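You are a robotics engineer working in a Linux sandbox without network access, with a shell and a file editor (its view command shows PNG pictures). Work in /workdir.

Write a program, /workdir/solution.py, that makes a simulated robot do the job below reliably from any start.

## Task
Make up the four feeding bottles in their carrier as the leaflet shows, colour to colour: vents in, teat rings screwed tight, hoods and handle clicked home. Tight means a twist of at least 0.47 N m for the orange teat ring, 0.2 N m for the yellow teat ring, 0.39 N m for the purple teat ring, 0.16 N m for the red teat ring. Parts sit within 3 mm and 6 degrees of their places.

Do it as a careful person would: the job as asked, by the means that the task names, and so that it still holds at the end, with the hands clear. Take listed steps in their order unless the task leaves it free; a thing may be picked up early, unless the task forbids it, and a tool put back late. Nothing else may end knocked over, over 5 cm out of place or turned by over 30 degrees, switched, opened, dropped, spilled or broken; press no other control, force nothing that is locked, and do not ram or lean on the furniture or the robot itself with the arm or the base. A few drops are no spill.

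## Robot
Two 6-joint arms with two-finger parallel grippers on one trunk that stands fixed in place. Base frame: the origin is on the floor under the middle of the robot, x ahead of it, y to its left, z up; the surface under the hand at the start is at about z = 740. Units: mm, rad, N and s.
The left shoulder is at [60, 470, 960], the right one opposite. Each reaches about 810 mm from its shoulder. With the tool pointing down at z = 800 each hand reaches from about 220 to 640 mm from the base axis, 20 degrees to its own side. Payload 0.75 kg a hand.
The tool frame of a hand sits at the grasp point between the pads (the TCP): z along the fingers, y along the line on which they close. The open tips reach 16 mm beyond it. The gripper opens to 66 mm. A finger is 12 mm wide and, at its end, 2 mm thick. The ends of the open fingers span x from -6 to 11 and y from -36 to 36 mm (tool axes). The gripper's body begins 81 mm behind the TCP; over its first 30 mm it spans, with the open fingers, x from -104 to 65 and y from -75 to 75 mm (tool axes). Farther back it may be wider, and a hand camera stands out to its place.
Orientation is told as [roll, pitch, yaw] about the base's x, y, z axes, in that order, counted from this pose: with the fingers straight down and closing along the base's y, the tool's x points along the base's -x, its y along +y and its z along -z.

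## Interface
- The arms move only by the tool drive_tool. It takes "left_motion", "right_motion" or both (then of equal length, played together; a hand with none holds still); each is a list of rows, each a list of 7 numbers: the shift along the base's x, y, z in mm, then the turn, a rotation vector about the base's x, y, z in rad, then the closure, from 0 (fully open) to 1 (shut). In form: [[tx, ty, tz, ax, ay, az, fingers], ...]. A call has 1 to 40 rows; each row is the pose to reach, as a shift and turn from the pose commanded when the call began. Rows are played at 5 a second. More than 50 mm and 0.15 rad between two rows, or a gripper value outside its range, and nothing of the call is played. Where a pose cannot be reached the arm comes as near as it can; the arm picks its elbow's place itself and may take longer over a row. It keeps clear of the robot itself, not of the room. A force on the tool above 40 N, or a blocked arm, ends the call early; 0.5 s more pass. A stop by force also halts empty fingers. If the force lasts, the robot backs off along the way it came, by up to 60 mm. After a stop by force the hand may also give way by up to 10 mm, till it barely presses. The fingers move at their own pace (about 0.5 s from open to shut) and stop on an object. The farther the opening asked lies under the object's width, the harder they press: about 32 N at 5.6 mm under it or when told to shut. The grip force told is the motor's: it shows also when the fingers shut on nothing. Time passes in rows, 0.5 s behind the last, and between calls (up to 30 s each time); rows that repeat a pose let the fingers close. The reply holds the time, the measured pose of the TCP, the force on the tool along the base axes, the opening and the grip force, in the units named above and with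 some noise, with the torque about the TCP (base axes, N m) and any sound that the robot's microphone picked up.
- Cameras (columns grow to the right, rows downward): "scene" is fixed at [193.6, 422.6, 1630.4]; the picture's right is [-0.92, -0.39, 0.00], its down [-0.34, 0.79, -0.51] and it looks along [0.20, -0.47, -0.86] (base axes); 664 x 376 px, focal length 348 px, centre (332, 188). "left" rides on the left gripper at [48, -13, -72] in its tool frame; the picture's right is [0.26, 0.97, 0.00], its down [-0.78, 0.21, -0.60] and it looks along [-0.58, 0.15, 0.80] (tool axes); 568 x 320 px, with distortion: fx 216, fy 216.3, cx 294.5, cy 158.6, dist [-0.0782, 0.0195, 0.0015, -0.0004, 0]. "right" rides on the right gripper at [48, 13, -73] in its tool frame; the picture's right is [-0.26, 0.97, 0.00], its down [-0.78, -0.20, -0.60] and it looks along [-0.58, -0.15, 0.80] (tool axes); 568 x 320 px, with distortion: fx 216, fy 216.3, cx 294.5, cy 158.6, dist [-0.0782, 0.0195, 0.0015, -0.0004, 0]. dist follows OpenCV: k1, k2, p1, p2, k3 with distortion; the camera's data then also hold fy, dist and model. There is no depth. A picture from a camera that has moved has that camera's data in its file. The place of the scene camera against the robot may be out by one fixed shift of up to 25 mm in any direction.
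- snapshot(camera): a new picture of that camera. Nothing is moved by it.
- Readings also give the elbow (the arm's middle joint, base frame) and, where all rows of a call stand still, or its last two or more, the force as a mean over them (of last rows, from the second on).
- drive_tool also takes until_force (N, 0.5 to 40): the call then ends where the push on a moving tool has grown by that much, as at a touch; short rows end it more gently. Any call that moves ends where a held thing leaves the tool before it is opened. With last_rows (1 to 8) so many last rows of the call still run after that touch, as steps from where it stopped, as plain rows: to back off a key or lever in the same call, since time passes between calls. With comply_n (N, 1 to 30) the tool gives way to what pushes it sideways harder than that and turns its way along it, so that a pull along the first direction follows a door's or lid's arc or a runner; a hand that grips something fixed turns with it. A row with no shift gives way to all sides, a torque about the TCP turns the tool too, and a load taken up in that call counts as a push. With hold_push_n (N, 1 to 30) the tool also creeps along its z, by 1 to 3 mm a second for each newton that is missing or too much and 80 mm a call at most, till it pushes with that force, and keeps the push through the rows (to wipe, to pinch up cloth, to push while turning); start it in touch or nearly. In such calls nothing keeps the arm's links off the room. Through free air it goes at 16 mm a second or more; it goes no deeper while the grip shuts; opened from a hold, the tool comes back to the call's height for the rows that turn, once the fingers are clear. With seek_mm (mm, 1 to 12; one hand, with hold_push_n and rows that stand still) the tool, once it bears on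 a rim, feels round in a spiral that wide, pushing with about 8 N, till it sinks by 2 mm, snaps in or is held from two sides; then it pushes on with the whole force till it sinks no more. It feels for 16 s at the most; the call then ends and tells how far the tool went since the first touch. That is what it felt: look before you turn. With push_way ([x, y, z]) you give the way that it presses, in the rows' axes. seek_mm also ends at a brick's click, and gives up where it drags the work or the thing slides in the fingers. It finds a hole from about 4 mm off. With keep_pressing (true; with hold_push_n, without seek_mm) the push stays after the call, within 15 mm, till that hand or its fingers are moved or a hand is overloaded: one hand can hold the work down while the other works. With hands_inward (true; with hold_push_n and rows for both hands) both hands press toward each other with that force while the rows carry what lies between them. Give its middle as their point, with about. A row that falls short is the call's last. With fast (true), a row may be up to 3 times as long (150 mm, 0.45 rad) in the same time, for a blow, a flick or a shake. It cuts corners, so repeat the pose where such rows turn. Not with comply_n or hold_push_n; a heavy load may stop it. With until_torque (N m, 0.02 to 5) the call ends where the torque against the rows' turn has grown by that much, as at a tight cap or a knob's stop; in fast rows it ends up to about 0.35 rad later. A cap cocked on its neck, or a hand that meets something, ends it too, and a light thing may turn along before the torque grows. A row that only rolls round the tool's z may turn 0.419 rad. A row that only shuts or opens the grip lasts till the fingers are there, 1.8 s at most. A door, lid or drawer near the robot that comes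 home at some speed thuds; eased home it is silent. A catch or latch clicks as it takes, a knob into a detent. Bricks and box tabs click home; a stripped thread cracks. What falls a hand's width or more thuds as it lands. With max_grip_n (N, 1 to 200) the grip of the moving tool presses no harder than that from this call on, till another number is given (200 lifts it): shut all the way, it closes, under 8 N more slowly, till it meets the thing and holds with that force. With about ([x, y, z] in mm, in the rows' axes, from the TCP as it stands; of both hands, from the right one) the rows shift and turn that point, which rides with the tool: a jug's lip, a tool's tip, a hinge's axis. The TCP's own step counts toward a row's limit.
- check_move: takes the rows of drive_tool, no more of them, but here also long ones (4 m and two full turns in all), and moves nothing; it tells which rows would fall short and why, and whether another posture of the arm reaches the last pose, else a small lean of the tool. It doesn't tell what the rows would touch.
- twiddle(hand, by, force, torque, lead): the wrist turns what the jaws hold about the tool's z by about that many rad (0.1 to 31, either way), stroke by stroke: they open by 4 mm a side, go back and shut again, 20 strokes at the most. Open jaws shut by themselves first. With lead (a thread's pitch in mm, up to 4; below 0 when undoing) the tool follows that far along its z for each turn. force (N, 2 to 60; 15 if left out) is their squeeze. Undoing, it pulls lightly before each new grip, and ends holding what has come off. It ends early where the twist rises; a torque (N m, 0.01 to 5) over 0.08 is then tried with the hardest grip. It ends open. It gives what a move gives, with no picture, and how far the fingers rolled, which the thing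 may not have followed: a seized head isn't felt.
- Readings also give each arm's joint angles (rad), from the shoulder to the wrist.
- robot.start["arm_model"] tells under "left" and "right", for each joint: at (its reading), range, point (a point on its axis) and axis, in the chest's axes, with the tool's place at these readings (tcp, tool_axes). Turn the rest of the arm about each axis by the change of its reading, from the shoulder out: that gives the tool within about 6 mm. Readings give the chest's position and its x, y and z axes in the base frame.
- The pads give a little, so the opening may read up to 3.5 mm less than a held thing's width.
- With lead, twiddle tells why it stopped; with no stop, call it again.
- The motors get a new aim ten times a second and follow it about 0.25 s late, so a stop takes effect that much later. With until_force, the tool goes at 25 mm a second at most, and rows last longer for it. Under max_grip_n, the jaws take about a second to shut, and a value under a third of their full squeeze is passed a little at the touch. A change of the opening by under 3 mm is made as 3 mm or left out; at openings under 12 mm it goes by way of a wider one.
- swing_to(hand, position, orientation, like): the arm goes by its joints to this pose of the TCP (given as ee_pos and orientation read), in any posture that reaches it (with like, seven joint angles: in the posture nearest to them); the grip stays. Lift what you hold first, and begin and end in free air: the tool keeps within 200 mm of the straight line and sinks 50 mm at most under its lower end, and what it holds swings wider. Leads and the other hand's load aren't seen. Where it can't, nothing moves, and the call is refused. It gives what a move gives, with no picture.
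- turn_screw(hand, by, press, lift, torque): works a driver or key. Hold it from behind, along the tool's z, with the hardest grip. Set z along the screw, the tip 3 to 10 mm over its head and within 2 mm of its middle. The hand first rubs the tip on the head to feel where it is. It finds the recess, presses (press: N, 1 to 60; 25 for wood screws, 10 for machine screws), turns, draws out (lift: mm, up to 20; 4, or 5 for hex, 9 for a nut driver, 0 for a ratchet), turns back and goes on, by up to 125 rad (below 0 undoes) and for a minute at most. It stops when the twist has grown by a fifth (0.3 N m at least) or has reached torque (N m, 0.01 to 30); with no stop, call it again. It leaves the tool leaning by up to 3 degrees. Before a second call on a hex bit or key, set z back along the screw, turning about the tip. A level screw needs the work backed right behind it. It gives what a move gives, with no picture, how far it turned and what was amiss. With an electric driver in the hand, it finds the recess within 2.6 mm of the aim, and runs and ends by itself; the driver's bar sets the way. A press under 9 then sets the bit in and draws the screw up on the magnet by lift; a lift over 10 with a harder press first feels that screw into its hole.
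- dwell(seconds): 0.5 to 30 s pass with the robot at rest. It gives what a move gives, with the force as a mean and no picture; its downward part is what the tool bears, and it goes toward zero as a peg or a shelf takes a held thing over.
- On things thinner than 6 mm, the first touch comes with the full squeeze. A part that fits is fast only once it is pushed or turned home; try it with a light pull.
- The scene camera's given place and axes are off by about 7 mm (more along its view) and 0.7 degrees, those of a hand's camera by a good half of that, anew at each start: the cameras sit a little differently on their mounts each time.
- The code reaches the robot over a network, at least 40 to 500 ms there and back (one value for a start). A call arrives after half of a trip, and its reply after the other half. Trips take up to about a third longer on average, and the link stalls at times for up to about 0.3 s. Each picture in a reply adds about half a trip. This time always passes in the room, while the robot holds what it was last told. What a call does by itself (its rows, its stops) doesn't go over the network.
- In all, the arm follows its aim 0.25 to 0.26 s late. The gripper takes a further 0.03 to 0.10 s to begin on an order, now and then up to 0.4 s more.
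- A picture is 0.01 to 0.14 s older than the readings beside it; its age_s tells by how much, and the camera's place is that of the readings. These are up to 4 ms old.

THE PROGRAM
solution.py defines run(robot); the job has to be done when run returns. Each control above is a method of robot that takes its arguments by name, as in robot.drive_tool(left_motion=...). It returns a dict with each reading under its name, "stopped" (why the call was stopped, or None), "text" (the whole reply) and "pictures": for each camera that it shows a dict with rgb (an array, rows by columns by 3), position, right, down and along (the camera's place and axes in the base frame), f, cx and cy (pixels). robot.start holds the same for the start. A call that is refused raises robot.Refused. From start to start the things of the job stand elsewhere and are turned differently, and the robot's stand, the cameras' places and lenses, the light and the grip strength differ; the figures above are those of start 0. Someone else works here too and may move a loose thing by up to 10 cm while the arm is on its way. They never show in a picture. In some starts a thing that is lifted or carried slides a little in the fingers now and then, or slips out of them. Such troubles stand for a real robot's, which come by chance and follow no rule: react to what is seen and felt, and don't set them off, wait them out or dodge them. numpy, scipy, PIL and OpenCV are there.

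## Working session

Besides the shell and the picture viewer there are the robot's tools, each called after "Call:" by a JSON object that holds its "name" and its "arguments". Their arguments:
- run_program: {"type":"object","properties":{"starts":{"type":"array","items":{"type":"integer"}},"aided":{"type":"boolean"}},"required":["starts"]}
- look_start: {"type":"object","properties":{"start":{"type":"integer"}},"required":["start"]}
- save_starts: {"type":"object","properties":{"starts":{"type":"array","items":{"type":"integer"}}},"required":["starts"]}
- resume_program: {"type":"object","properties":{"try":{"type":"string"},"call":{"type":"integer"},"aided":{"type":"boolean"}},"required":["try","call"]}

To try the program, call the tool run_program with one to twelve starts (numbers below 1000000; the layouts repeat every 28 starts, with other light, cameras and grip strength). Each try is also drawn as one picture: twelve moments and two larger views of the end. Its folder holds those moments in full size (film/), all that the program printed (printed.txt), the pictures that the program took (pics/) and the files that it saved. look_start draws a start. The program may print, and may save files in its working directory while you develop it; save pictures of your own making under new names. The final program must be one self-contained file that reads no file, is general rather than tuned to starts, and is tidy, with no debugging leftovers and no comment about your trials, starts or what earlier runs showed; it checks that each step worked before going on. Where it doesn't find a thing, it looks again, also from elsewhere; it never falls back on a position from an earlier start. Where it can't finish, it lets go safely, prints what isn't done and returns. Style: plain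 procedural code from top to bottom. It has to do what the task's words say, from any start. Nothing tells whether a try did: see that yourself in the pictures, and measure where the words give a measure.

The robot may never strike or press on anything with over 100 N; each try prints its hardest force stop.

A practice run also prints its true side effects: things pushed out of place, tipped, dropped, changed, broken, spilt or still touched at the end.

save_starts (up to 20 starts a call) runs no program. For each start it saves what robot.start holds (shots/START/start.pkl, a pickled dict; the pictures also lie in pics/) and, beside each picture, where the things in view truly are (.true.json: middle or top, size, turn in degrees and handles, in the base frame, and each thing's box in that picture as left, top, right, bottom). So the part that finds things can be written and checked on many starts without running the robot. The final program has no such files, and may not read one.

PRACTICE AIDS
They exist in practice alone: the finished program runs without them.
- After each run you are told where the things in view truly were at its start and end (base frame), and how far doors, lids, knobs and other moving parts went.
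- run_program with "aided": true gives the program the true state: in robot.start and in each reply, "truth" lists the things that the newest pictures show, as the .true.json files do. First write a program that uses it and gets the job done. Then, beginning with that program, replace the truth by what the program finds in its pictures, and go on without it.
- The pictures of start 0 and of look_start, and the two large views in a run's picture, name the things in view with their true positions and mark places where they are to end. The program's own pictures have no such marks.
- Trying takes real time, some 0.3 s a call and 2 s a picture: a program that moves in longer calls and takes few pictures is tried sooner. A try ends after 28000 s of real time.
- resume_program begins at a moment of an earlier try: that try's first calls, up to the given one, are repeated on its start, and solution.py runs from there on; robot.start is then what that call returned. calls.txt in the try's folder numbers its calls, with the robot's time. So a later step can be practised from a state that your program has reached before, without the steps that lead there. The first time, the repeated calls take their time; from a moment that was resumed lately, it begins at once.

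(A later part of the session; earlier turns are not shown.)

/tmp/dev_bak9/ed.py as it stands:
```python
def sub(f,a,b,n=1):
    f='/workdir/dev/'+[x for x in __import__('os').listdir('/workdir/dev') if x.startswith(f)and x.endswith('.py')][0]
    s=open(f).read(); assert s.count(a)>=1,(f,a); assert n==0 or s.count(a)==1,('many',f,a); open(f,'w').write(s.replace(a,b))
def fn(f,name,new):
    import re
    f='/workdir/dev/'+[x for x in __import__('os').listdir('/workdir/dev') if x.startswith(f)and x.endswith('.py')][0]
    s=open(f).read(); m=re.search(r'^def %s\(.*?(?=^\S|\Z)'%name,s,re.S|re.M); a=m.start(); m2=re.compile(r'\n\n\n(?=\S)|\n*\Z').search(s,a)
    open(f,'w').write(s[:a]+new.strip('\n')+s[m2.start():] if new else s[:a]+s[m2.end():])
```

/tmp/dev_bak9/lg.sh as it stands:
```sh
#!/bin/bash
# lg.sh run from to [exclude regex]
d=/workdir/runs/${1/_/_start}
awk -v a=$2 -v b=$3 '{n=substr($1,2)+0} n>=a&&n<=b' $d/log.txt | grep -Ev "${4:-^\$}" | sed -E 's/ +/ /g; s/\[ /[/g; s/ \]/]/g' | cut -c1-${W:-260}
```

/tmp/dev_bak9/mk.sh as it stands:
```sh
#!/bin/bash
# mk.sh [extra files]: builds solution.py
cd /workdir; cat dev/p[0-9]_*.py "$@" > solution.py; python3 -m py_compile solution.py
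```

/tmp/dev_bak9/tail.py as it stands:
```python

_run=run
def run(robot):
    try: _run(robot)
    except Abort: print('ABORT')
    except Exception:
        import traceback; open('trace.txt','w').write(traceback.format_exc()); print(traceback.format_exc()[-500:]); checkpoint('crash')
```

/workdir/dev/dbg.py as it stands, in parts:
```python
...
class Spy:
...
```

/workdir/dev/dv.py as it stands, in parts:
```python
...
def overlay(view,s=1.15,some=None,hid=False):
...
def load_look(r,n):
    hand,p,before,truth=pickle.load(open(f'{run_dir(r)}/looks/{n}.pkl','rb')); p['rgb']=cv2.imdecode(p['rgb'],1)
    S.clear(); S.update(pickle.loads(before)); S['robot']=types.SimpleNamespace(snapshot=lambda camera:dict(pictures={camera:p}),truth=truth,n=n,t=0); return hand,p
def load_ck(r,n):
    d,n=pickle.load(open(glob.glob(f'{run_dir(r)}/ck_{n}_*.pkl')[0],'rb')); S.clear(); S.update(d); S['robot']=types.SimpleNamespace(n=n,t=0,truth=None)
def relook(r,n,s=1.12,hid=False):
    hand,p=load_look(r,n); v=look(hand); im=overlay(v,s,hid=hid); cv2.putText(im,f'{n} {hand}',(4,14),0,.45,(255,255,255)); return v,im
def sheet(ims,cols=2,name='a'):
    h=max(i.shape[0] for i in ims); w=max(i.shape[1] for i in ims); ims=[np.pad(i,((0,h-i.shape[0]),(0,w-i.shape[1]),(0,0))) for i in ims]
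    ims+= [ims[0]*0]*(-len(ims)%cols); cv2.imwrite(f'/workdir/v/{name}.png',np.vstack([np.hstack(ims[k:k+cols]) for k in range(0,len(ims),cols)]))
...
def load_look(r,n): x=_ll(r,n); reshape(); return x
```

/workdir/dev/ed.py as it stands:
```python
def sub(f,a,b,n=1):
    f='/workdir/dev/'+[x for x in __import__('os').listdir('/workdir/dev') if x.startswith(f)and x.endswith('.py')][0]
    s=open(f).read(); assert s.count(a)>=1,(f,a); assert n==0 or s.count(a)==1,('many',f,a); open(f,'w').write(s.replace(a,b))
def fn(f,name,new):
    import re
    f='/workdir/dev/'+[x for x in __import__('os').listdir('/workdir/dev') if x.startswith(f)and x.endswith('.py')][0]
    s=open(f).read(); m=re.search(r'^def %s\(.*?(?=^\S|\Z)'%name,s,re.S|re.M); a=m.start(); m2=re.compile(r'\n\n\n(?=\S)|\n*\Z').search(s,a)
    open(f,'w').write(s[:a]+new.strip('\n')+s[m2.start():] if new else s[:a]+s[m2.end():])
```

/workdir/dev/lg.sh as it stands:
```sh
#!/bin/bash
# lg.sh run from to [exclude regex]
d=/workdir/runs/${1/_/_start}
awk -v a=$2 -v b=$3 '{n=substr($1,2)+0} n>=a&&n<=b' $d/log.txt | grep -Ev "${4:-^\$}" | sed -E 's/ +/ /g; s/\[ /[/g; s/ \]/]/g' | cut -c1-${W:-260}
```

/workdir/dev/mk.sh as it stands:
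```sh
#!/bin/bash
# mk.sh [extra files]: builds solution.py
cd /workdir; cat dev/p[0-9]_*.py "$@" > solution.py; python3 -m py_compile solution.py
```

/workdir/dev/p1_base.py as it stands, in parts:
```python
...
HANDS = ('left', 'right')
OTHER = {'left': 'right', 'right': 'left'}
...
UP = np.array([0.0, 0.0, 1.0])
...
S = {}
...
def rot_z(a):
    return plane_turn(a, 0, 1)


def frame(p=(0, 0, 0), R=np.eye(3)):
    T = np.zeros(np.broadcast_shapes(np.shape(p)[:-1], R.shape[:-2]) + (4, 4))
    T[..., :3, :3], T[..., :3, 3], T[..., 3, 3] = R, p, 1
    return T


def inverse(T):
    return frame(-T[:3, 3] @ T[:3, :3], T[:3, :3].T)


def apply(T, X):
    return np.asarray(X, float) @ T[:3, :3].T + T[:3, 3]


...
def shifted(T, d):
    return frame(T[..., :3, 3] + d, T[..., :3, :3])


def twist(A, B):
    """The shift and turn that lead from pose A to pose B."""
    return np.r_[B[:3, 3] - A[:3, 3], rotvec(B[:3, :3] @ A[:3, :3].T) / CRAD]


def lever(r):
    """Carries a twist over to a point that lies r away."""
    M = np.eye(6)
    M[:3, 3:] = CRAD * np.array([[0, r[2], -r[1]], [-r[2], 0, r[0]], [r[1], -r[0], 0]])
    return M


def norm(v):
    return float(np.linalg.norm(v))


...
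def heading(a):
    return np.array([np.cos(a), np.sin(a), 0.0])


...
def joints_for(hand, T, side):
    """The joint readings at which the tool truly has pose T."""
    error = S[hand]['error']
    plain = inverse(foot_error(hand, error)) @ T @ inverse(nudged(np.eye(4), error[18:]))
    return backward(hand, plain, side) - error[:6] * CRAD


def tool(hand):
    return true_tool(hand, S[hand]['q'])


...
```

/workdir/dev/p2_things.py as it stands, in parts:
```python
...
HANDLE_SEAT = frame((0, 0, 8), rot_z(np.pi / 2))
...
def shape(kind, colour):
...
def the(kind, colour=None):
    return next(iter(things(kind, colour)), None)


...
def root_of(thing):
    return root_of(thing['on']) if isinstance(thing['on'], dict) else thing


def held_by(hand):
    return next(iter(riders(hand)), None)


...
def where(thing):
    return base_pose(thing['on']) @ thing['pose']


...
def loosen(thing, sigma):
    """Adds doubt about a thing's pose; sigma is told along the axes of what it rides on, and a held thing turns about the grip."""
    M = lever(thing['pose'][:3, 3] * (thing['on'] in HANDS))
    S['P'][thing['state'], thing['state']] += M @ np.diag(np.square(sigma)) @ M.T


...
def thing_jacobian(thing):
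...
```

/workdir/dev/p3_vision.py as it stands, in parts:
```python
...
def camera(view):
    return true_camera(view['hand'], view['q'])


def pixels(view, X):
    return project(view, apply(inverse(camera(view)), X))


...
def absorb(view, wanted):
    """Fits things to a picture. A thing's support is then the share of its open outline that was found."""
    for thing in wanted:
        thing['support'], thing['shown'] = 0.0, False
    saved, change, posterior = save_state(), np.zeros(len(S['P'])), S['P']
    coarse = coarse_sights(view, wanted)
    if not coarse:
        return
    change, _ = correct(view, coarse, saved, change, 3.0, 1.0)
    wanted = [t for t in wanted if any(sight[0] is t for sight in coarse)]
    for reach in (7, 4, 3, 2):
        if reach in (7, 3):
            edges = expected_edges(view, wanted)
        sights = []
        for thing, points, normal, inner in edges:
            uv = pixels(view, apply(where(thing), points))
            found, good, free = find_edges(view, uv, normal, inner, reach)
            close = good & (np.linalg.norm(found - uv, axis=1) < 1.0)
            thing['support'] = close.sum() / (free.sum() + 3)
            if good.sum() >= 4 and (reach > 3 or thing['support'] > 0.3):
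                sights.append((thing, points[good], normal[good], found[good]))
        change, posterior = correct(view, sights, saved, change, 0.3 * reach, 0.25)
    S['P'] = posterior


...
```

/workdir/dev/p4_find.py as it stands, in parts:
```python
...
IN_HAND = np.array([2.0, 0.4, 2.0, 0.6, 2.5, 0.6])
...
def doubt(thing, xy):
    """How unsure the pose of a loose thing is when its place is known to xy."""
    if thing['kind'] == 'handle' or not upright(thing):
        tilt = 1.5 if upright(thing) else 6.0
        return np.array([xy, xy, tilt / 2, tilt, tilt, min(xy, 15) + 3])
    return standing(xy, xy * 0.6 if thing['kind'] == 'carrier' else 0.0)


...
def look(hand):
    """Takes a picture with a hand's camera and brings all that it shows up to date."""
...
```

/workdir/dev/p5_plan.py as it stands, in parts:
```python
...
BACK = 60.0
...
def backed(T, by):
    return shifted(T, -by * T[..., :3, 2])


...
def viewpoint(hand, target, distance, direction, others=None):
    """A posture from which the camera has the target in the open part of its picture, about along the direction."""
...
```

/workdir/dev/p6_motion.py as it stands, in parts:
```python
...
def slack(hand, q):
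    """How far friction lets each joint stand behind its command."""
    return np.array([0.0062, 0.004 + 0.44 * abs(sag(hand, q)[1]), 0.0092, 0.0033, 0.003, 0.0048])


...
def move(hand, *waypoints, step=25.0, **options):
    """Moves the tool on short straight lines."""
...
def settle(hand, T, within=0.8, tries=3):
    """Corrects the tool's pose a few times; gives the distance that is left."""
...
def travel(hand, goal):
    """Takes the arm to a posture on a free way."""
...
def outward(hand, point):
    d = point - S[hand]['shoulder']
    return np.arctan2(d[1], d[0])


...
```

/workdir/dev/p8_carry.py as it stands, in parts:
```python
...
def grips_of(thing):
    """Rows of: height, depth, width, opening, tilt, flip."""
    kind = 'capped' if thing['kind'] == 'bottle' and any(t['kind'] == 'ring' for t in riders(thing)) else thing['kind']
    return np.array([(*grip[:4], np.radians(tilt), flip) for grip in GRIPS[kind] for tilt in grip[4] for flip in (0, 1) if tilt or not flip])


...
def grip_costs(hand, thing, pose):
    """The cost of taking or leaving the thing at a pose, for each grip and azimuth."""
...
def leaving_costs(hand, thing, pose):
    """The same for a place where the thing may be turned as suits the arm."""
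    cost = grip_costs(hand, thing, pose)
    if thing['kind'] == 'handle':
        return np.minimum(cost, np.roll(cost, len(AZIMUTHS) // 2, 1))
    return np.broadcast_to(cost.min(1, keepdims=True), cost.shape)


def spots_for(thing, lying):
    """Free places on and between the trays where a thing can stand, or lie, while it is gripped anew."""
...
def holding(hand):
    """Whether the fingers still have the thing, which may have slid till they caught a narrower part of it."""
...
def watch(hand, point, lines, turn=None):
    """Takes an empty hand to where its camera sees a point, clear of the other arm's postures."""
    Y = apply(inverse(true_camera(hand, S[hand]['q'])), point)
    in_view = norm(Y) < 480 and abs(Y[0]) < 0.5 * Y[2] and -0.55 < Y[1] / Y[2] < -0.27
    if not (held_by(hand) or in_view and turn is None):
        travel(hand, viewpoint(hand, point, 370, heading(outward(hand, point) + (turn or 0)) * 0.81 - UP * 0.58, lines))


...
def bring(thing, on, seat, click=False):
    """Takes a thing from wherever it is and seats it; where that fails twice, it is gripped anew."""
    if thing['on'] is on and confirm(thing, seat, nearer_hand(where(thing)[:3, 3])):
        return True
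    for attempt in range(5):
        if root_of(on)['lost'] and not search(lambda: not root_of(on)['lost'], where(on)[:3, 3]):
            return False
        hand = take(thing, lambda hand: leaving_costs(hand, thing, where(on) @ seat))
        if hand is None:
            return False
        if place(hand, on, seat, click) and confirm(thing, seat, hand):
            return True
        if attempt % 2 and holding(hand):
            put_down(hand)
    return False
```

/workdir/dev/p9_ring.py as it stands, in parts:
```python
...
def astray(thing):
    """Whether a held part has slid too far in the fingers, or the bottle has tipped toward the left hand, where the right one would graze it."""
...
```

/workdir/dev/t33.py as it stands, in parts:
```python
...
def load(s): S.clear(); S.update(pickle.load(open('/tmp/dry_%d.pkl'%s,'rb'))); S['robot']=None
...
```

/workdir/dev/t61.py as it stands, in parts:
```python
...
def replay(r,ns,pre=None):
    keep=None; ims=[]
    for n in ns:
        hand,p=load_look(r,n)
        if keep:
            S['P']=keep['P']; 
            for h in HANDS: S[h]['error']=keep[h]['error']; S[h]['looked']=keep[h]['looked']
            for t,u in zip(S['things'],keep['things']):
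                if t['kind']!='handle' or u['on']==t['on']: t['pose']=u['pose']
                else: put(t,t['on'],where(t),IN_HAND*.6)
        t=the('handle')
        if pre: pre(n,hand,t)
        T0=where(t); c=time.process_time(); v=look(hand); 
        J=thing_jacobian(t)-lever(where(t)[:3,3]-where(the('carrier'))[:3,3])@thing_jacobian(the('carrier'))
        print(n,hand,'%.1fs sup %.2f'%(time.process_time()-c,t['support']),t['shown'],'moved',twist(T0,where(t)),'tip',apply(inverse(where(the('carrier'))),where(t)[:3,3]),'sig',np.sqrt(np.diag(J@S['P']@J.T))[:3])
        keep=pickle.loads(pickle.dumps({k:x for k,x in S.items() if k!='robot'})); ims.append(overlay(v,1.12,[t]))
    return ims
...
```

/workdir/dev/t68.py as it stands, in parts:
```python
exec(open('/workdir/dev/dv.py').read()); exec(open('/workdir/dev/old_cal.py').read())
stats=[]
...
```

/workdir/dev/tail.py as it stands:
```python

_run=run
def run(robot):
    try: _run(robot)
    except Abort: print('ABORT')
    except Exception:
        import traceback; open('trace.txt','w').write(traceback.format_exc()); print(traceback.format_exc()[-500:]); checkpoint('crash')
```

View /workdir/runs/032_start54/film.png

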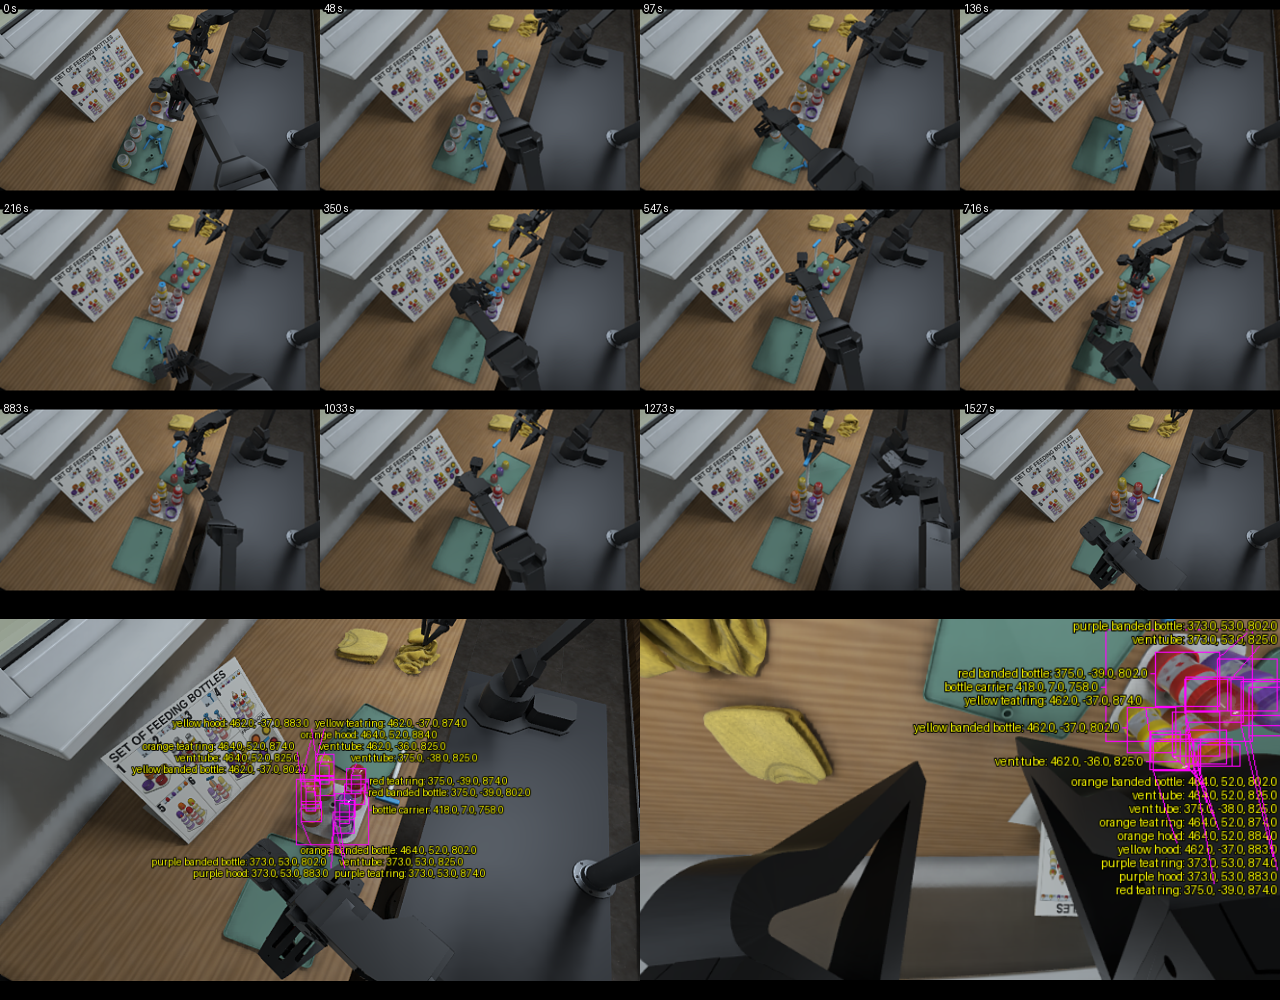

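```bash
cd /workdir/dev; cat > t2.py <<'EOF'
exec(open('/workdir/dev/dv.py').read())
r=sys.argv[1]; ims=[]
for n in map(int,sys.argv[2:]):
    hand,p=load_look(r,n); v=look(hand); h=the('handle'); T=where(h); C=where(the('carrier'))
    rel=inverse(C)@T; J=thing_jacobian(h)-lever(T[:3,3]-C[:3,3])@thing_jacobian(the('carrier'))
    print(n,hand,'foot rel',rel[:3,3],'tilt',rel[:2,2]*57,'sup %.2f'%h['support'],'sd',np.sqrt(np.diag(J@S['P']@J.T))[:3],'inhand',h['pose'][:3,3],h['pose'][:3,2]*57,'cam',camera(v)[:3,3])
    s=4; im=overlay(v,s); 
    X=np.array([apply(T,(0,0,z)) for z in (0,36,90,187)]+[apply(C,(0,0,36))]); uv=pixels(v,X)
    for k,u in enumerate(uv): cv2.drawMarker(im,tuple(np.int32((u+.5)*s-.5)),(255,0,255) if k<4 else (255,255,0),0,8)
    c=np.int32((uv[[0,3]].mean(0)+.5)*s); im=np.pad(im,((330,330),(330,330),(0,0)))
    im=im[c[1]:c[1]+660,c[0]+130:c[0]+530].copy(); cv2.putText(im,f'{n} {hand}',(4,14),0,.5,(255,255,255)); ims.append(im)
sheet(ims,4)
EOF
python3 t2.py 032_54 972 975 977 974
```

```text
972 left foot rel [ 0.33 -2.66 46.53] tilt [-0.28  0.7 ] sup 0.87 sd [0.59 3.61 0.76] inhand [-138.28   -1.1   129.24] [ 42.92   0.33 -37.51] cam [ 394.72  320.67 1006.15]
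975 left foot rel [ 0.47 -3.96 43.44] tilt [-0.13  0.93] sup 0.00 sd [0.68 2.85 0.66] inhand [-138.     -1.23  130.33] [ 42.67   0.36 -37.79] cam [ 137.32  113.17 1010.06]
977 left foot rel [ 1.71 -4.18 43.74] tilt [-0.57  0.92] sup 0.91 sd [0.72 1.73 0.43] inhand [-138.68   -1.26  128.52] [ 42.97   0.37 -37.45] cam [ 248.53  264.22 1006.02]
974 right foot rel [ 0.51 -3.98 43.49] tilt [-0.16  0.97] sup 0.77 sd [0.62 2.74 0.57] inhand [-138.01   -1.22  130.34] [ 42.67   0.36 -37.79] cam [ 435.76  -19.33 1054.87]
```

View /workdir/v/a.png

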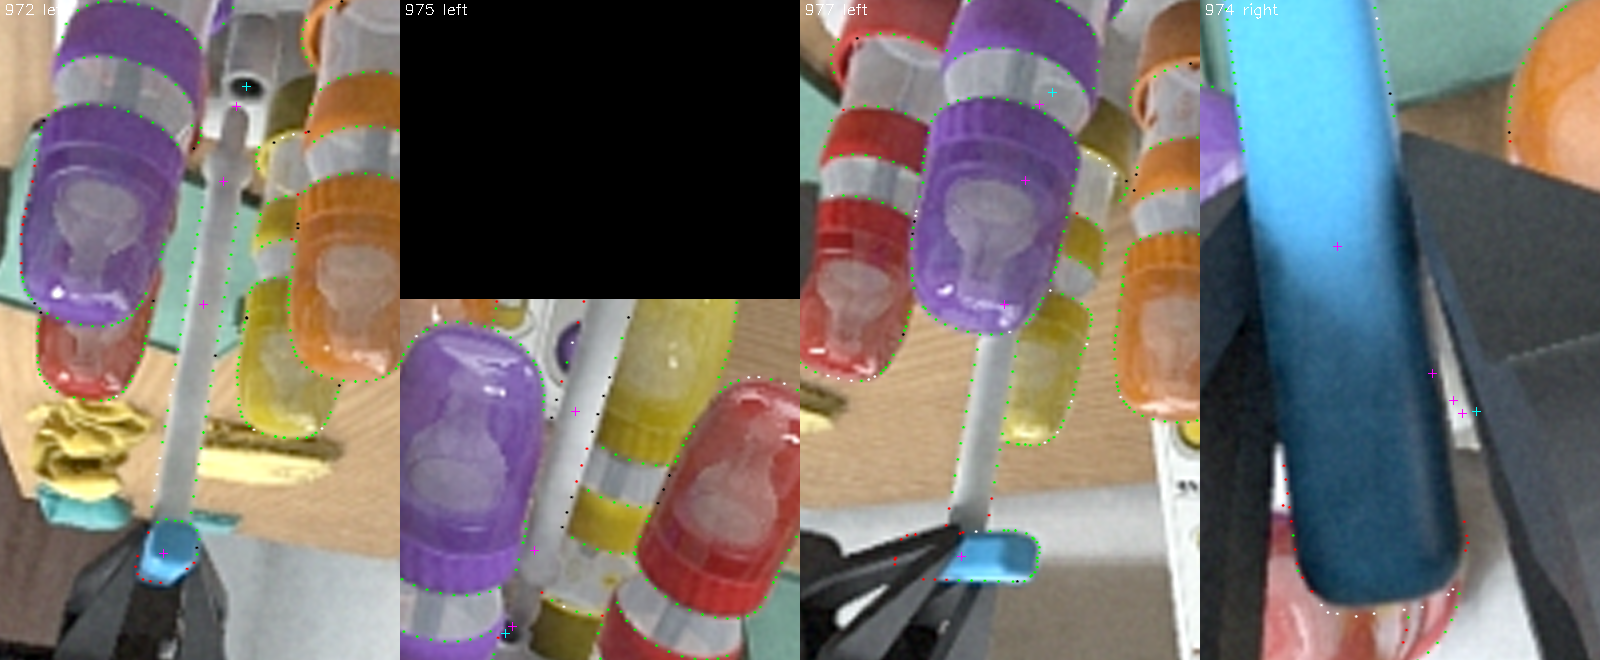

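```bash
cd /workdir/dev; ls ../runs/032_start54/ck_1* ; cat > t3.py <<'EOF'
exec(open('/workdir/dev/dv.py').read())
load_ck('032_54',1099); h=the('handle'); T=where(h); print(T,h['lost'],h['on'])
G=grips_of(h); C=where(the('carrier')); print(C[:3,3])
for hand in HANDS:
    a=grip_costs(hand,h,T); b=leaving_costs(hand,h,C@HANDLE_SEAT)
    for k in range(len(G)):
        if np.isfinite(a[k]).any() or np.isfinite(b[k]).any(): print(hand,G[k,0],round(np.degrees(G[k,4])),G[k,5],'take %.1f'%a[k].min(),np.nonzero(np.isfinite(a[k]))[0][[0,-1]]*5 if np.isfinite(a[k]).any() else '','leave %.1f'%b[k].min(),np.nonzero(np.isfinite(b[k]))[0][:12]*5,'both %.1f'%(a+b)[k].min())
print(len(spots_for(h,True)))
EOF
python3 t3.py
```

```text
../runs/032_start54/ck_104_seat_bottle.pkl
../runs/032_start54/ck_1091_click_handle.pkl
../runs/032_start54/ck_1099_click_handle.pkl
../runs/032_start54/ck_1107_click_handle.pkl
../runs/032_start54/ck_1115_click_handle.pkl
../runs/032_start54/ck_1125_end.pkl
../runs/032_start54/ck_135_fit_vent.pkl
../runs/032_start54/ck_160_fit_vent.pkl
[[   0.     -1.     -0.02  296.35]
 [  -0.07   -0.02    1.   -259.76]
 [  -1.     -0.     -0.07  755.91]
 [   0.      0.      0.      1.  ]] False None
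[421.08  10.47 739.85]
left 187.0 40 0.0 take inf  leave 1.4 [ 90 270] both inf
left 187.0 40 1.0 take inf  leave 1.3 [ 90 270] both inf
left 187.0 50 0.0 take inf  leave 1.2 [ 90 270] both inf
left 187.0 50 1.0 take inf  leave 1.2 [ 90 270] both inf
left 187.0 60 0.0 take inf  leave 1.5 [ 90 270] both inf
left 187.0 60 1.0 take inf  leave 1.4 [ 90 270] both inf
left 187.0 70 0.0 take inf  leave 1.8 [ 90 270] both inf
left 187.0 70 1.0 take inf  leave 1.7 [ 90 270] both inf
left 187.0 80 0.0 take inf  leave 1.8 [ 90 270] both inf
left 187.0 80 1.0 take inf  leave 2.1 [ 90 270] both inf
left 187.0 90 0.0 take inf  leave 4.5 [ 90 270] both inf
left 187.0 90 1.0 take inf  leave 23.6 [ 90 270] both inf
left 158.0 45 0.0 take inf  leave 1.7 [  0  70  75  80  85  90  95 100 105 110 180 250] both inf
left 158.0 45 1.0 take inf  leave 1.8 [  0   5  70  75  80  85  90  95 100 105 110 175] both inf
left 158.0 55 0.0 take inf  leave 3.1 [  0   5  10  75  80  85  90  95 100 105 170 175] both inf
left 158.0 55 1.0 take inf  leave 5.2 [  0   5  10  15  75  80  85  90  95 100 105 165] both inf
left 158.0 65 0.0 take inf  leave 21.5 [  0   5  10  15  70  75  80  85  90  95 100 160] both inf
left 146.0 35 0.0 take inf  leave 2.1 [ 75  80  85  90  95 100 105 110 255 260 265 270] both inf
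left 146.0 35 1.0 take inf  leave 3.3 [  0  75  80  85  90  95 100 105 110 175 180 255] both inf
left 146.0 45 0.0 take inf  leave 6.2 [  0   5  10  70  75  80  85  90  95 100 105 110] both inf
left 146.0 45 1.0 take inf  leave 16.8 [  0   5  10  70  75  80  85  90  95 100 105 110] both inf
right 187.0 40 0.0 take inf  leave 1.7 [ 90 270] both inf
right 187.0 40 1.0 take inf  leave 1.7 [ 90 270] both inf
right 187.0 50 0.0 take inf  leave 1.1 [ 90 270] both inf
right 187.0 50 1.0 take inf  leave 1.2 [ 90 270] both inf
right 187.0 60 0.0 take inf  leave 1.4 [ 90 270] both inf
right 187.0 60 1.0 take inf  leave 1.4 [ 90 270] both inf
right 187.0 70 0.0 take inf  leave 1.8 [ 90 270] both inf
right 187.0 70 1.0 take inf  leave 1.6 [ 90 270] both inf
right 187.0 80 0.0 take inf  leave 1.9 [ 90 270] both inf
right 187.0 80 1.0 take inf  leave 2.2 [ 90 270] both inf
right 187.0 90 0.0 take inf  leave 5.5 [ 90 270] both inf
right 187.0 90 1.0 take inf  leave 28.5 [ 90 270] both inf
right 158.0 45 0.0 take inf  leave 1.7 [  0  70  75  80  85  90  95 100 105 110 180 250] both inf
right 158.0 45 1.0 take inf  leave 2.0 [  0   5  70  75  80  85  90  95 100 105 110 175] both inf
right 158.0 55 0.0 take inf  leave 3.7 [  0   5  10  75  80  85  90  95 100 105 170 175] both inf
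right 158.0 55 1.0 take inf  leave 5.3 [  0   5  10  15  75  80  85  90  95 100 105 170] both inf
right 158.0 65 0.0 take inf  leave 21.6 [  0   5  10  15  20  80  85  90 100 105 110 165] both inf
right 146.0 35 0.0 take inf  leave 3.0 [ 70  75  80  85  90  95 100 250 255 260 265 270] both inf
right 146.0 35 1.0 take inf  leave 5.5 [  5  70  75  80  85  90  95 100 185 250 255 260] both inf
right 146.0 45 0.0 take inf  leave 7.7 [  0   5  10  70  75  80  85  90  95 100 105 110] both inf
right 146.0 45 1.0 take inf  leave 18.2 [  0   5  10  15  70  75  80  85 105 110 175 180] both inf
5
```

```bash
cd /workdir/dev; cat > e1.py <<'EOF'
from ed import *
sub('p3',"""    wanted = [t for t in wanted if any(sight[0] is t for sight in coarse)]
""","""    wanted = [t for t in wanted if any(sight[0] is t for sight in coarse) or t['kind'] == 'handle' and t['on'] in HANDS]
""")
fn('p8','aim_at','''
def aim_at(hand, aim, height, on, deep=False):
    """Looks with both hands and sets the held thing right at a height over its seat.

    Where the seat lies deep between the bottles, the other hand looks along both lanes between them."""
    thing, other = held_by(hand), OTHER[hand]
    lines = joints_for(hand, np.array([aim(0), backed(aim(0), BACK), aim(height / 2), aim(height + 5)]), S[hand]['q'][4])
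    point = (aim(height + (80 if deep else 13)) @ thing['pose'])[:3, 3]
    lane = (np.arctan2(*where(on)[1::-1, 0]) - outward(other, point)) % (np.pi / 2)
    turns = sorted((lane, lane - np.pi / 2) if deep else (0.6, -0.6),
                   key=lambda turn: abs(heading(outward(other, point) + turn) @ tool(hand)[:3, 1]))
    watch(other, point, lines, turns[0] if deep else None)
    loosen(thing, IN_HAND * 0.7)
    loosen(root_of(on), doubt(root_of(on), 1.5))
    if deep:
        look(other)
        watch(other, point, lines, turns[1])
        turns = [turns[1] / 2]
    for _ in range(3):
        look(hand)
        look(other)
        while thing['support'] < 0.4 and turns and holding(hand) and not held_by(other):
            watch(other, point, lines, turns.pop())
            look(other)
        off = twist(tool(hand), aim(height))
        if root_of(on)['lost'] or not holding(hand) or norm(off[:3]) > 30:
            return False
        settle(hand, aim(height))
        if norm(off[:2]) < 3 and norm(off[3:5]) < 2:
            break
    return holding(hand)
''')
sub('p8',"""        if attempt % 2 and holding(hand):
""","""        if attempt % 2 and holding(hand) and (thing['kind'] != 'handle' or astray(thing)):
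""")
EOF
python3 e1.py; python3 t2.py 032_54 975 985 999 1028; cat x22.py; W=150 ./lg.sh 032_54 160 176;  W=200 ./lg.sh 032_49 262 292 viewp
```

```text
975 left foot rel [ 2.49 -3.91 43.69] tilt [-0.7   0.92] sup 0.68 sd [0.67 0.98 0.57] inhand [-139.15   -1.2   128.7 ] [ 43.04   0.35 -37.37] cam [ 137.33  113.18 1010.05]
985 left foot rel [-10.85   4.57  47.03] tilt [ 1.94 -0.92] sup 0.00 sd [0.67 3.04 0.62] inhand [-138.51   -1.27  129.73] [ 42.78   0.39 -37.67] cam [ 133.01  114.23 1010.38]
999 left foot rel [-7.55  5.55 49.76] tilt [ 0.43 -0.91] sup 0.50 sd [0.67 1.54 0.6 ] inhand [-140.58   -1.05  126.28] [ 43.52   0.37 -36.81] cam [ 134.71  114.97 1011.51]
1028 left foot rel [ 0.12 -2.07 45.21] tilt [-0.09  0.57] sup 0.76 sd [0.65 0.96 0.56] inhand [-144.26   -2.18  120.45] [ 44.81   0.74 -35.22] cam [ 135.74  113.77 1009.43]
def from_look(robot,run,n):
    hand,p,before,truth=pickle.load(open(f'/workdir/runs/{run}/looks/{n}.pkl','rb')); S.clear(); S.update(pickle.loads(before)); S['robot']=robot; robot.n=n
    for t in S['things']: t['pieces']=shape(t['kind'],t['colour'])
    look(hand)
def run(robot):
    robot=Spy(robot); from_look(robot,'030_start42',544); LIMIT[:]=[2600,5]
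    r=the('ring','yellow'); T=where(r)@grip_poses(r)[0,11]
    def p(tag): print(tag,twist(T,tool('right'))[:3],np.array(S['reply']['right_ft_force']),(S['right']['lag']/slack('right',S['right']['q'])).round(1),S['reply']['stopped'])
    for h in (10,7,5,3,1,0,0,0):
        move('right',shifted(T,h*UP),step=9); p(h)
    drive('right',[S['right']['q']-sag('right',S['right']['q'])]*2); p('relax')
    set_grip('right',0,max_grip_n=200); p('shut %.1f'%S['right']['opening'])
    print([(u['name'],u['centre']) for u in S['robot'].r.snapshot(camera='right')['truth'] if 'yellow teat' in u['name']],tool('right')[:3,3])
[160 178] look r 0.2s ok10 
[160 178] seen at [-0.3 -0.5 0.7] [-0.4 -0.3]
[160 178] put_down left
[160 178] put_down right
[160 178] fit_vent red bottle
[160 178] search fn [438.7 273.6 744.]
[162 183] look l 0.2s ok5 V9(1,2,-2|-1)
[164 187] look l 0.2s ok12 
[164 187] grip h73 tilt 70 flip 0
[164 187] pick left vent 13 2
[166 194] look l 0.1s ok4 
[170 197] look l 0.1s ok3 
[171 198] !! drive left hand out of reach, approached as far as the arm can: row 3 (row 3: the arm would meet the robot's body; short by 7.0 mm and 0.
[172 200] pick FAILED
[174 202] look l 0.1s ok5 V9(0,2,-2|0)
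[176 205] look l 0.2s ok12 
[176 205] grip h73 tilt 70 flip 1
[176 205] pick left vent 14 2
[263 319] !! swing
[265 322] look l 0.1s ok1 
[267 325] look l 0.2s ok12 
[267 325] grip h28 tilt 100 flip 1
[267 325] pick left vent 30 0
[269 333] look l 0.2s ok2 
[270 334] !! drive left hand out of reach, approached as far as the arm can: row 2 (row 2: the arm would meet the robot's body; short by 3.0 mm and 0.052 rad)
[270 334] pick FAILED
[272 337] look l 0.2s ok2 
[274 340] look l 0.2s ok7 
[274 340] grip h28 tilt 100 flip 1
[274 340] pick left vent 30 3
[276 348] look l 0.1s ok2 
[277 349] pick FAILED
[279 352] look l 0.1s ok2 
[281 355] look l 0.2s ok7 
[281 355] grip h28 tilt 100 flip 1
[281 355] pick left vent 30 5
[283 362] look l 0.1s ok2 
[286 366] settle [3.1 -1.7 -2.7] -> [2.3 -0.9 -2.4 0.8 -0.1 0.3] 2
[287 366] look l 0.1s ok1 
[288 367] !! drive left hand out of reach, approached as far as the arm can: row 1 (row 1: the arm would meet the robot's body; short by 13.0 mm and 0.035 rad)
[289 368] pick FAILED
[291 370] look l 0.1s ok2 
```

View /workdir/v/a.png

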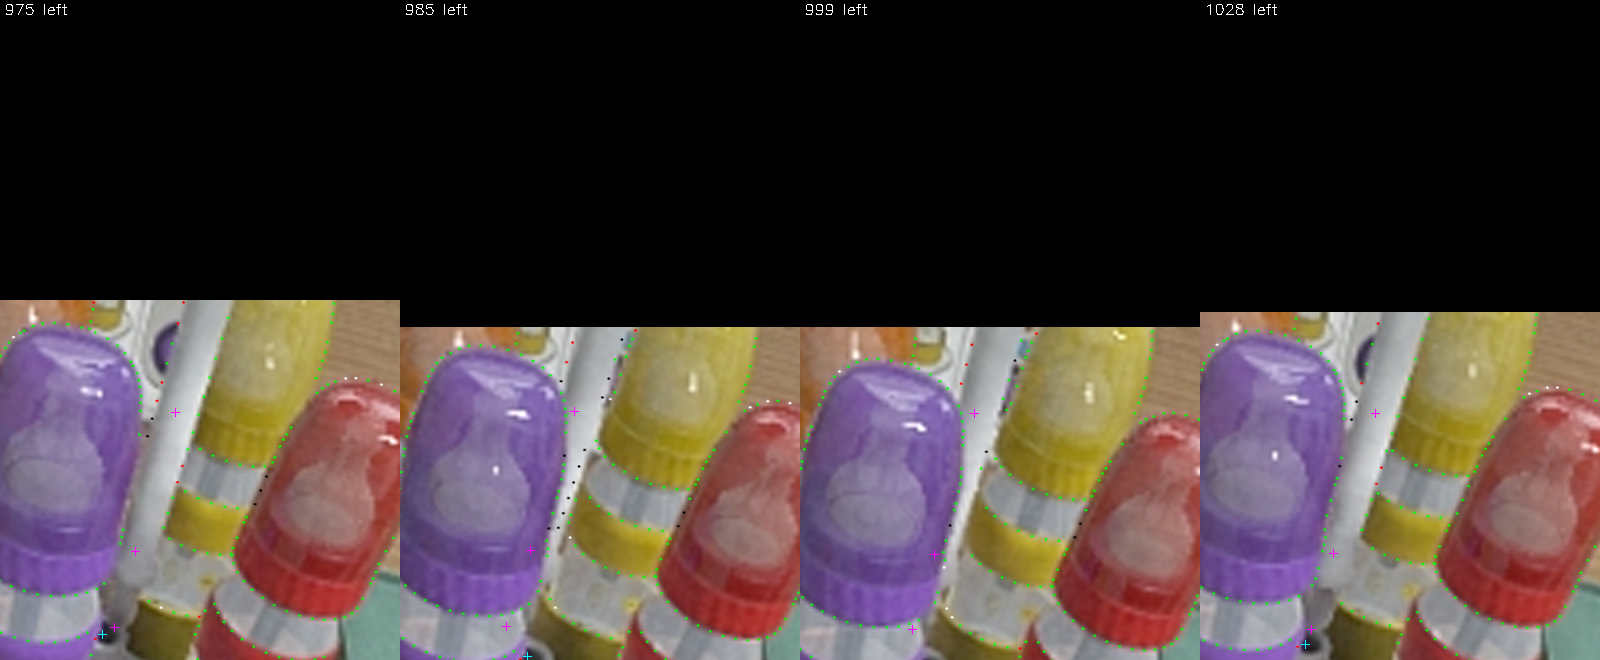

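```bash
cd /workdir/dev; cat > x23.py <<'EOF'
def from_look(robot,run,n):
    hand,p,before,truth=pickle.load(open(f'/workdir/runs/{run}/looks/{n}.pkl','rb')); S.clear(); S.update(pickle.loads(before)); S['robot']=robot; robot.n=n
    for t in S['things']: t['pieces']=shape(t['kind'],t['colour'])
    look(hand)
def run(robot):
    robot=Spy(robot); from_look(robot,'032_start54',977); LIMIT[:]=[2600,5]
    h=the('handle'); c=the('carrier')
    turn=min((rot_z(0),rot_z(np.pi)),key=lambda R:norm(twist(where(h),where(c)@HANDLE_SEAT@frame(R=R))[3:]))
    aim=lambda height: shifted(where(c)@HANDLE_SEAT@frame(R=turn),UP*height)@inverse(h['pose'])
    def p(tag): print(robot.n,tag,'foot',(where(h)-where(c))[:3,3],'tilt',where(h)[:2,2]*57,'sup %.2f'%h['support'],np.array(S['reply']['right_ft_force']))
    p('start'); settle('right',aim(35)); p('settled')
    point=apply(where(c),(0,0,100)); lane=(np.arctan2(*where(c)[1::-1,0])-outward('left',point))%(np.pi/2)
    def views():
        for t in (lane,lane-np.pi/2):
            travel('left',viewpoint('left',point,230,heading(outward('left',point)+t)*.81-UP*.58)); loosen(h,IN_HAND*.5); look('left'); p('view')
    move('right',aim(19),step=6,free=False); p('lowered')
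    views()
EOF
./mk.sh dev/dbg.py dev/x23.py dev/tail.py
```

```text
(no output)
```

Call:
{"name": "resume_program", "arguments": {"try": "032_start54", "call": 977}}

```text
start 54: the program ran to its end; ended at 1309 s after 7 calls; force stops 0; side effects: feed handle is still touched; picture: runs/033_start54/film.png
truly, at the start (base frame, mm): bottle carrier middle [417.0, 9.0, 758.0], turned -89.0 degrees; orange banded bottle middle [486.0, 242.0, 800.0], turned -87.0 degrees; vent tube middle [424.0, 248.0, 755.0], turned -8.0 degrees; yellow banded bottle middle [479.0, 374.0, 800.0], turned -87.0 degrees; vent tube middle [362.0, 240.0, 755.0], turned 33.0 degrees; purple banded bottle middle [490.0, 176.0, 800.0], turned -87.0 degrees; vent tube middle [328.0, 331.0, 757.0], turned -46.0 degrees; red banded bottle middle [482.0, 308.0, 800.0], turned -87.0 degrees; vent tube middle [385.0, 170.0, 781.0], turned 93.0 degrees; orange teat ring middle [341.0, -217.0, 772.0], turned 76.0 degrees; orange hood middle [392.0, -365.0, 768.0], turned 76.0 degrees; yellow teat ring middle [310.0, -345.0, 772.0], turned 76.0 degrees; yellow hood middle [407.0, -301.0, 768.0], turned 76.0 degrees; purple teat ring middle [356.0, -153.0, 772.0], turned 76.0 degrees; purple hood middle [422.0, -236.0, 768.0], turned 76.0 degrees; red teat ring middle [325.0, -281.0, 772.0], turned 76.0 degrees
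truly, at the end (base frame, mm): bottle carrier middle [418.0, 7.0, 758.0], turned -89.0 degrees; orange banded bottle middle [464.0, 52.0, 802.0], turned -113.0 degrees; vent tube middle [373.0, 53.0, 825.0], turned -39.0 degrees; yellow banded bottle middle [462.0, -37.0, 802.0], turned -123.0 degrees; vent tube middle [464.0, 52.0, 825.0], turned 12.0 degrees; purple banded bottle middle [373.0, 53.0, 802.0], turned -114.0 degrees; vent tube middle [375.0, -38.0, 825.0], turned 34.0 degrees; red banded bottle middle [375.0, -39.0, 802.0], turned -85.0 degrees; vent tube middle [462.0, -36.0, 825.0], turned 107.0 degrees; orange teat ring middle [464.0, 52.0, 874.0], turned 34.0 degrees; orange hood middle [464.0, 52.0, 884.0], turned 114.0 degrees; yellow teat ring middle [462.0, -37.0, 874.0], turned 40.0 degrees; yellow hood middle [462.0, -37.0, 883.0], turned 141.0 degrees; purple teat ring middle [373.0, 53.0, 874.0], turned 63.0 degrees; purple hood middle [373.0, 53.0, 883.0], turned -142.0 degrees; red teat ring middle [375.0, -39.0, 874.0], turned 75.0 degrees
978 start foot [-4.2 -2.  43.7] tilt [0.9 0.3] sup 0.88 [-0.7 -0.6  0.7]
979 settled foot [ 0.9  0.5 42.9] tilt [-0.2 -0.5] sup 0.88 [ 6.5  5.5 -2. ]
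980 lowered foot [ 3.   6.4 35.8] tilt [-0.4 -1.4] sup 0.88 [ 0.1 -0.8  6.4]
982 view foot [ 4.   2.9 35.8] tilt [-0.5 -0.3] sup 0.82 [-0.5 -0.1  6.8]
984 view foot [ 3.3  3.2 35.7] tilt [-0.4 -0.3] sup 0.89 [ 0.2 -0.7  6.7]
```

```bash
cd /workdir/dev; sed -i 's/c=np.int32((uv\[\[0,3\]\].mean(0)+.5)\*s)/c=np.int32((uv[[0,2]].mean(0)+.5)*s)/' t2.py; python3 t2.py 033_54 982 984
```

```text
982 left foot rel [-2.99  4.03 35.78] tilt [ 0.01 -0.51] sup 0.82 sd [1.   0.4  0.33] inhand [-141.31   -0.76  125.21] [ 43.77   0.29 -36.51] cam [228.02  -6.88 971.48]
984 left foot rel [-3.36  3.3  35.66] tilt [ 0.08 -0.41] sup 0.89 sd [0.48 2.3  1.11] inhand [-141.39   -1.13  125.13] [ 43.79   0.38 -36.48] cam [438.3  197.54 973.28]
```

View /workdir/v/a.png

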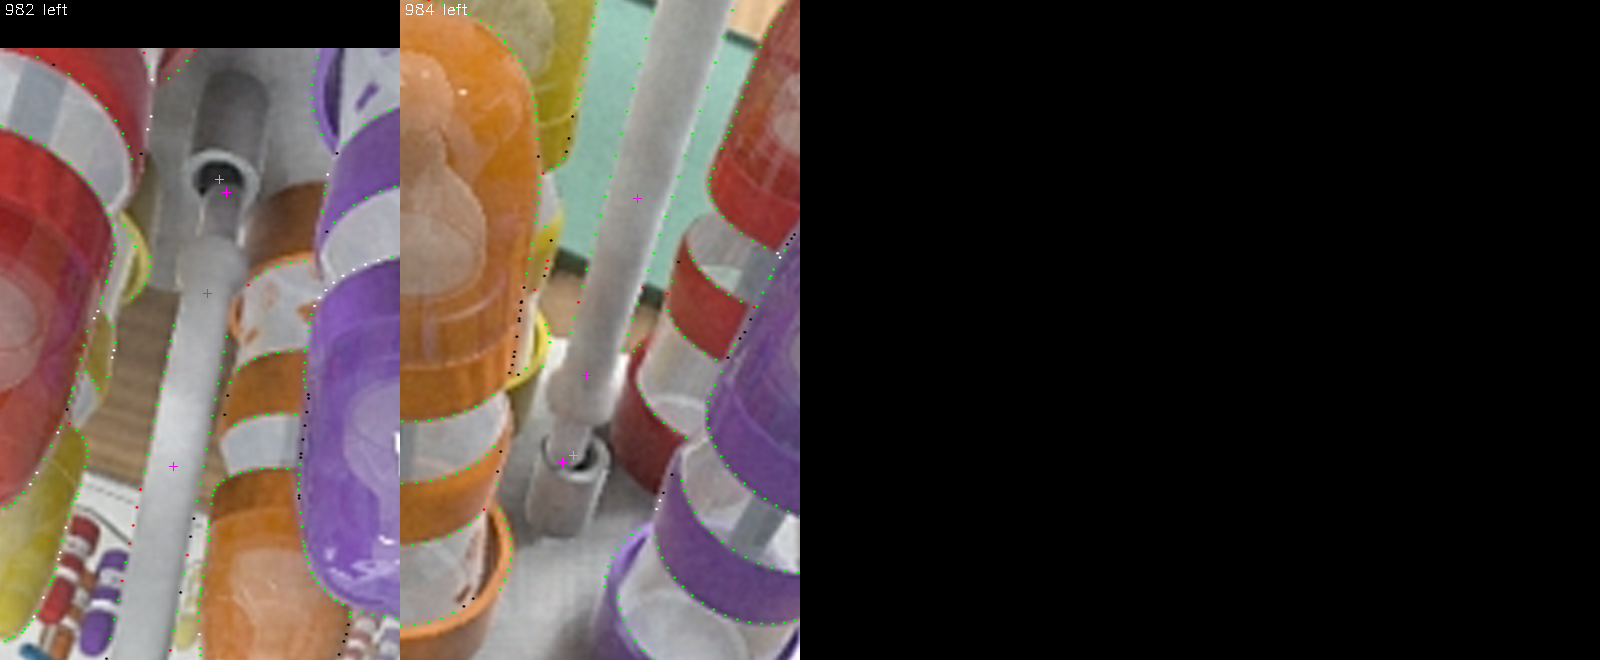

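```bash
cd /workdir/dev; cat > x23.py <<'EOF'
def from_look(robot,run,n):
    hand,p,before,truth=pickle.load(open(f'/workdir/runs/{run}/looks/{n}.pkl','rb')); S.clear(); S.update(pickle.loads(before)); S['robot']=robot; robot.n=n
    for t in S['things']: t['pieces']=shape(t['kind'],t['colour'])
    look(hand)
def run(robot):
    robot=Spy(robot); from_look(robot,'032_start54',977); LIMIT[:]=[2600,5]
    h=the('handle'); c=the('carrier'); A=S['right']
    turn=min((rot_z(0),rot_z(np.pi)),key=lambda R:norm(twist(where(h),where(c)@HANDLE_SEAT@frame(R=R))[3:]))
    aim=lambda height: shifted(where(c)@HANDLE_SEAT@frame(R=turn),UP*height)@inverse(h['pose'])
    def go(T,tag,**k):
        q0=A['q']; q=joints_for('right',T,q0[4]); move('right',T,**k); s=slack('right',q)
        print(tag,'foot',(where(h)-where(c))[:3,3],'want',(q-q0)/s,'err',(A['q']-q)/s,'lag',A['lag']/s,np.array(S['reply']['right_ft_force']))
    print(A['q'],slack('right',A['q'])*1000)
    go(aim(50),'up'); go(aim(50),'set'); go(aim(50),'set'); go(aim(42),'down',step=6,free=False); go(aim(36),'down',step=6,free=False)
    off=np.zeros(3)
    for k in range(4):
        go(shifted(aim(45),off),' up',step=12); go(shifted(aim(33),off),'dn',step=6); off-=(where(h)-where(c))[:3,3]*(1,1,0)
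    go(shifted(aim(19),off+(where(h)-where(c))[:3,3]*(1,1,0)),'in',step=6,free=False)
EOF
./mk.sh dev/dbg.py dev/x23.py dev/tail.py
```

```text
(no output)
```

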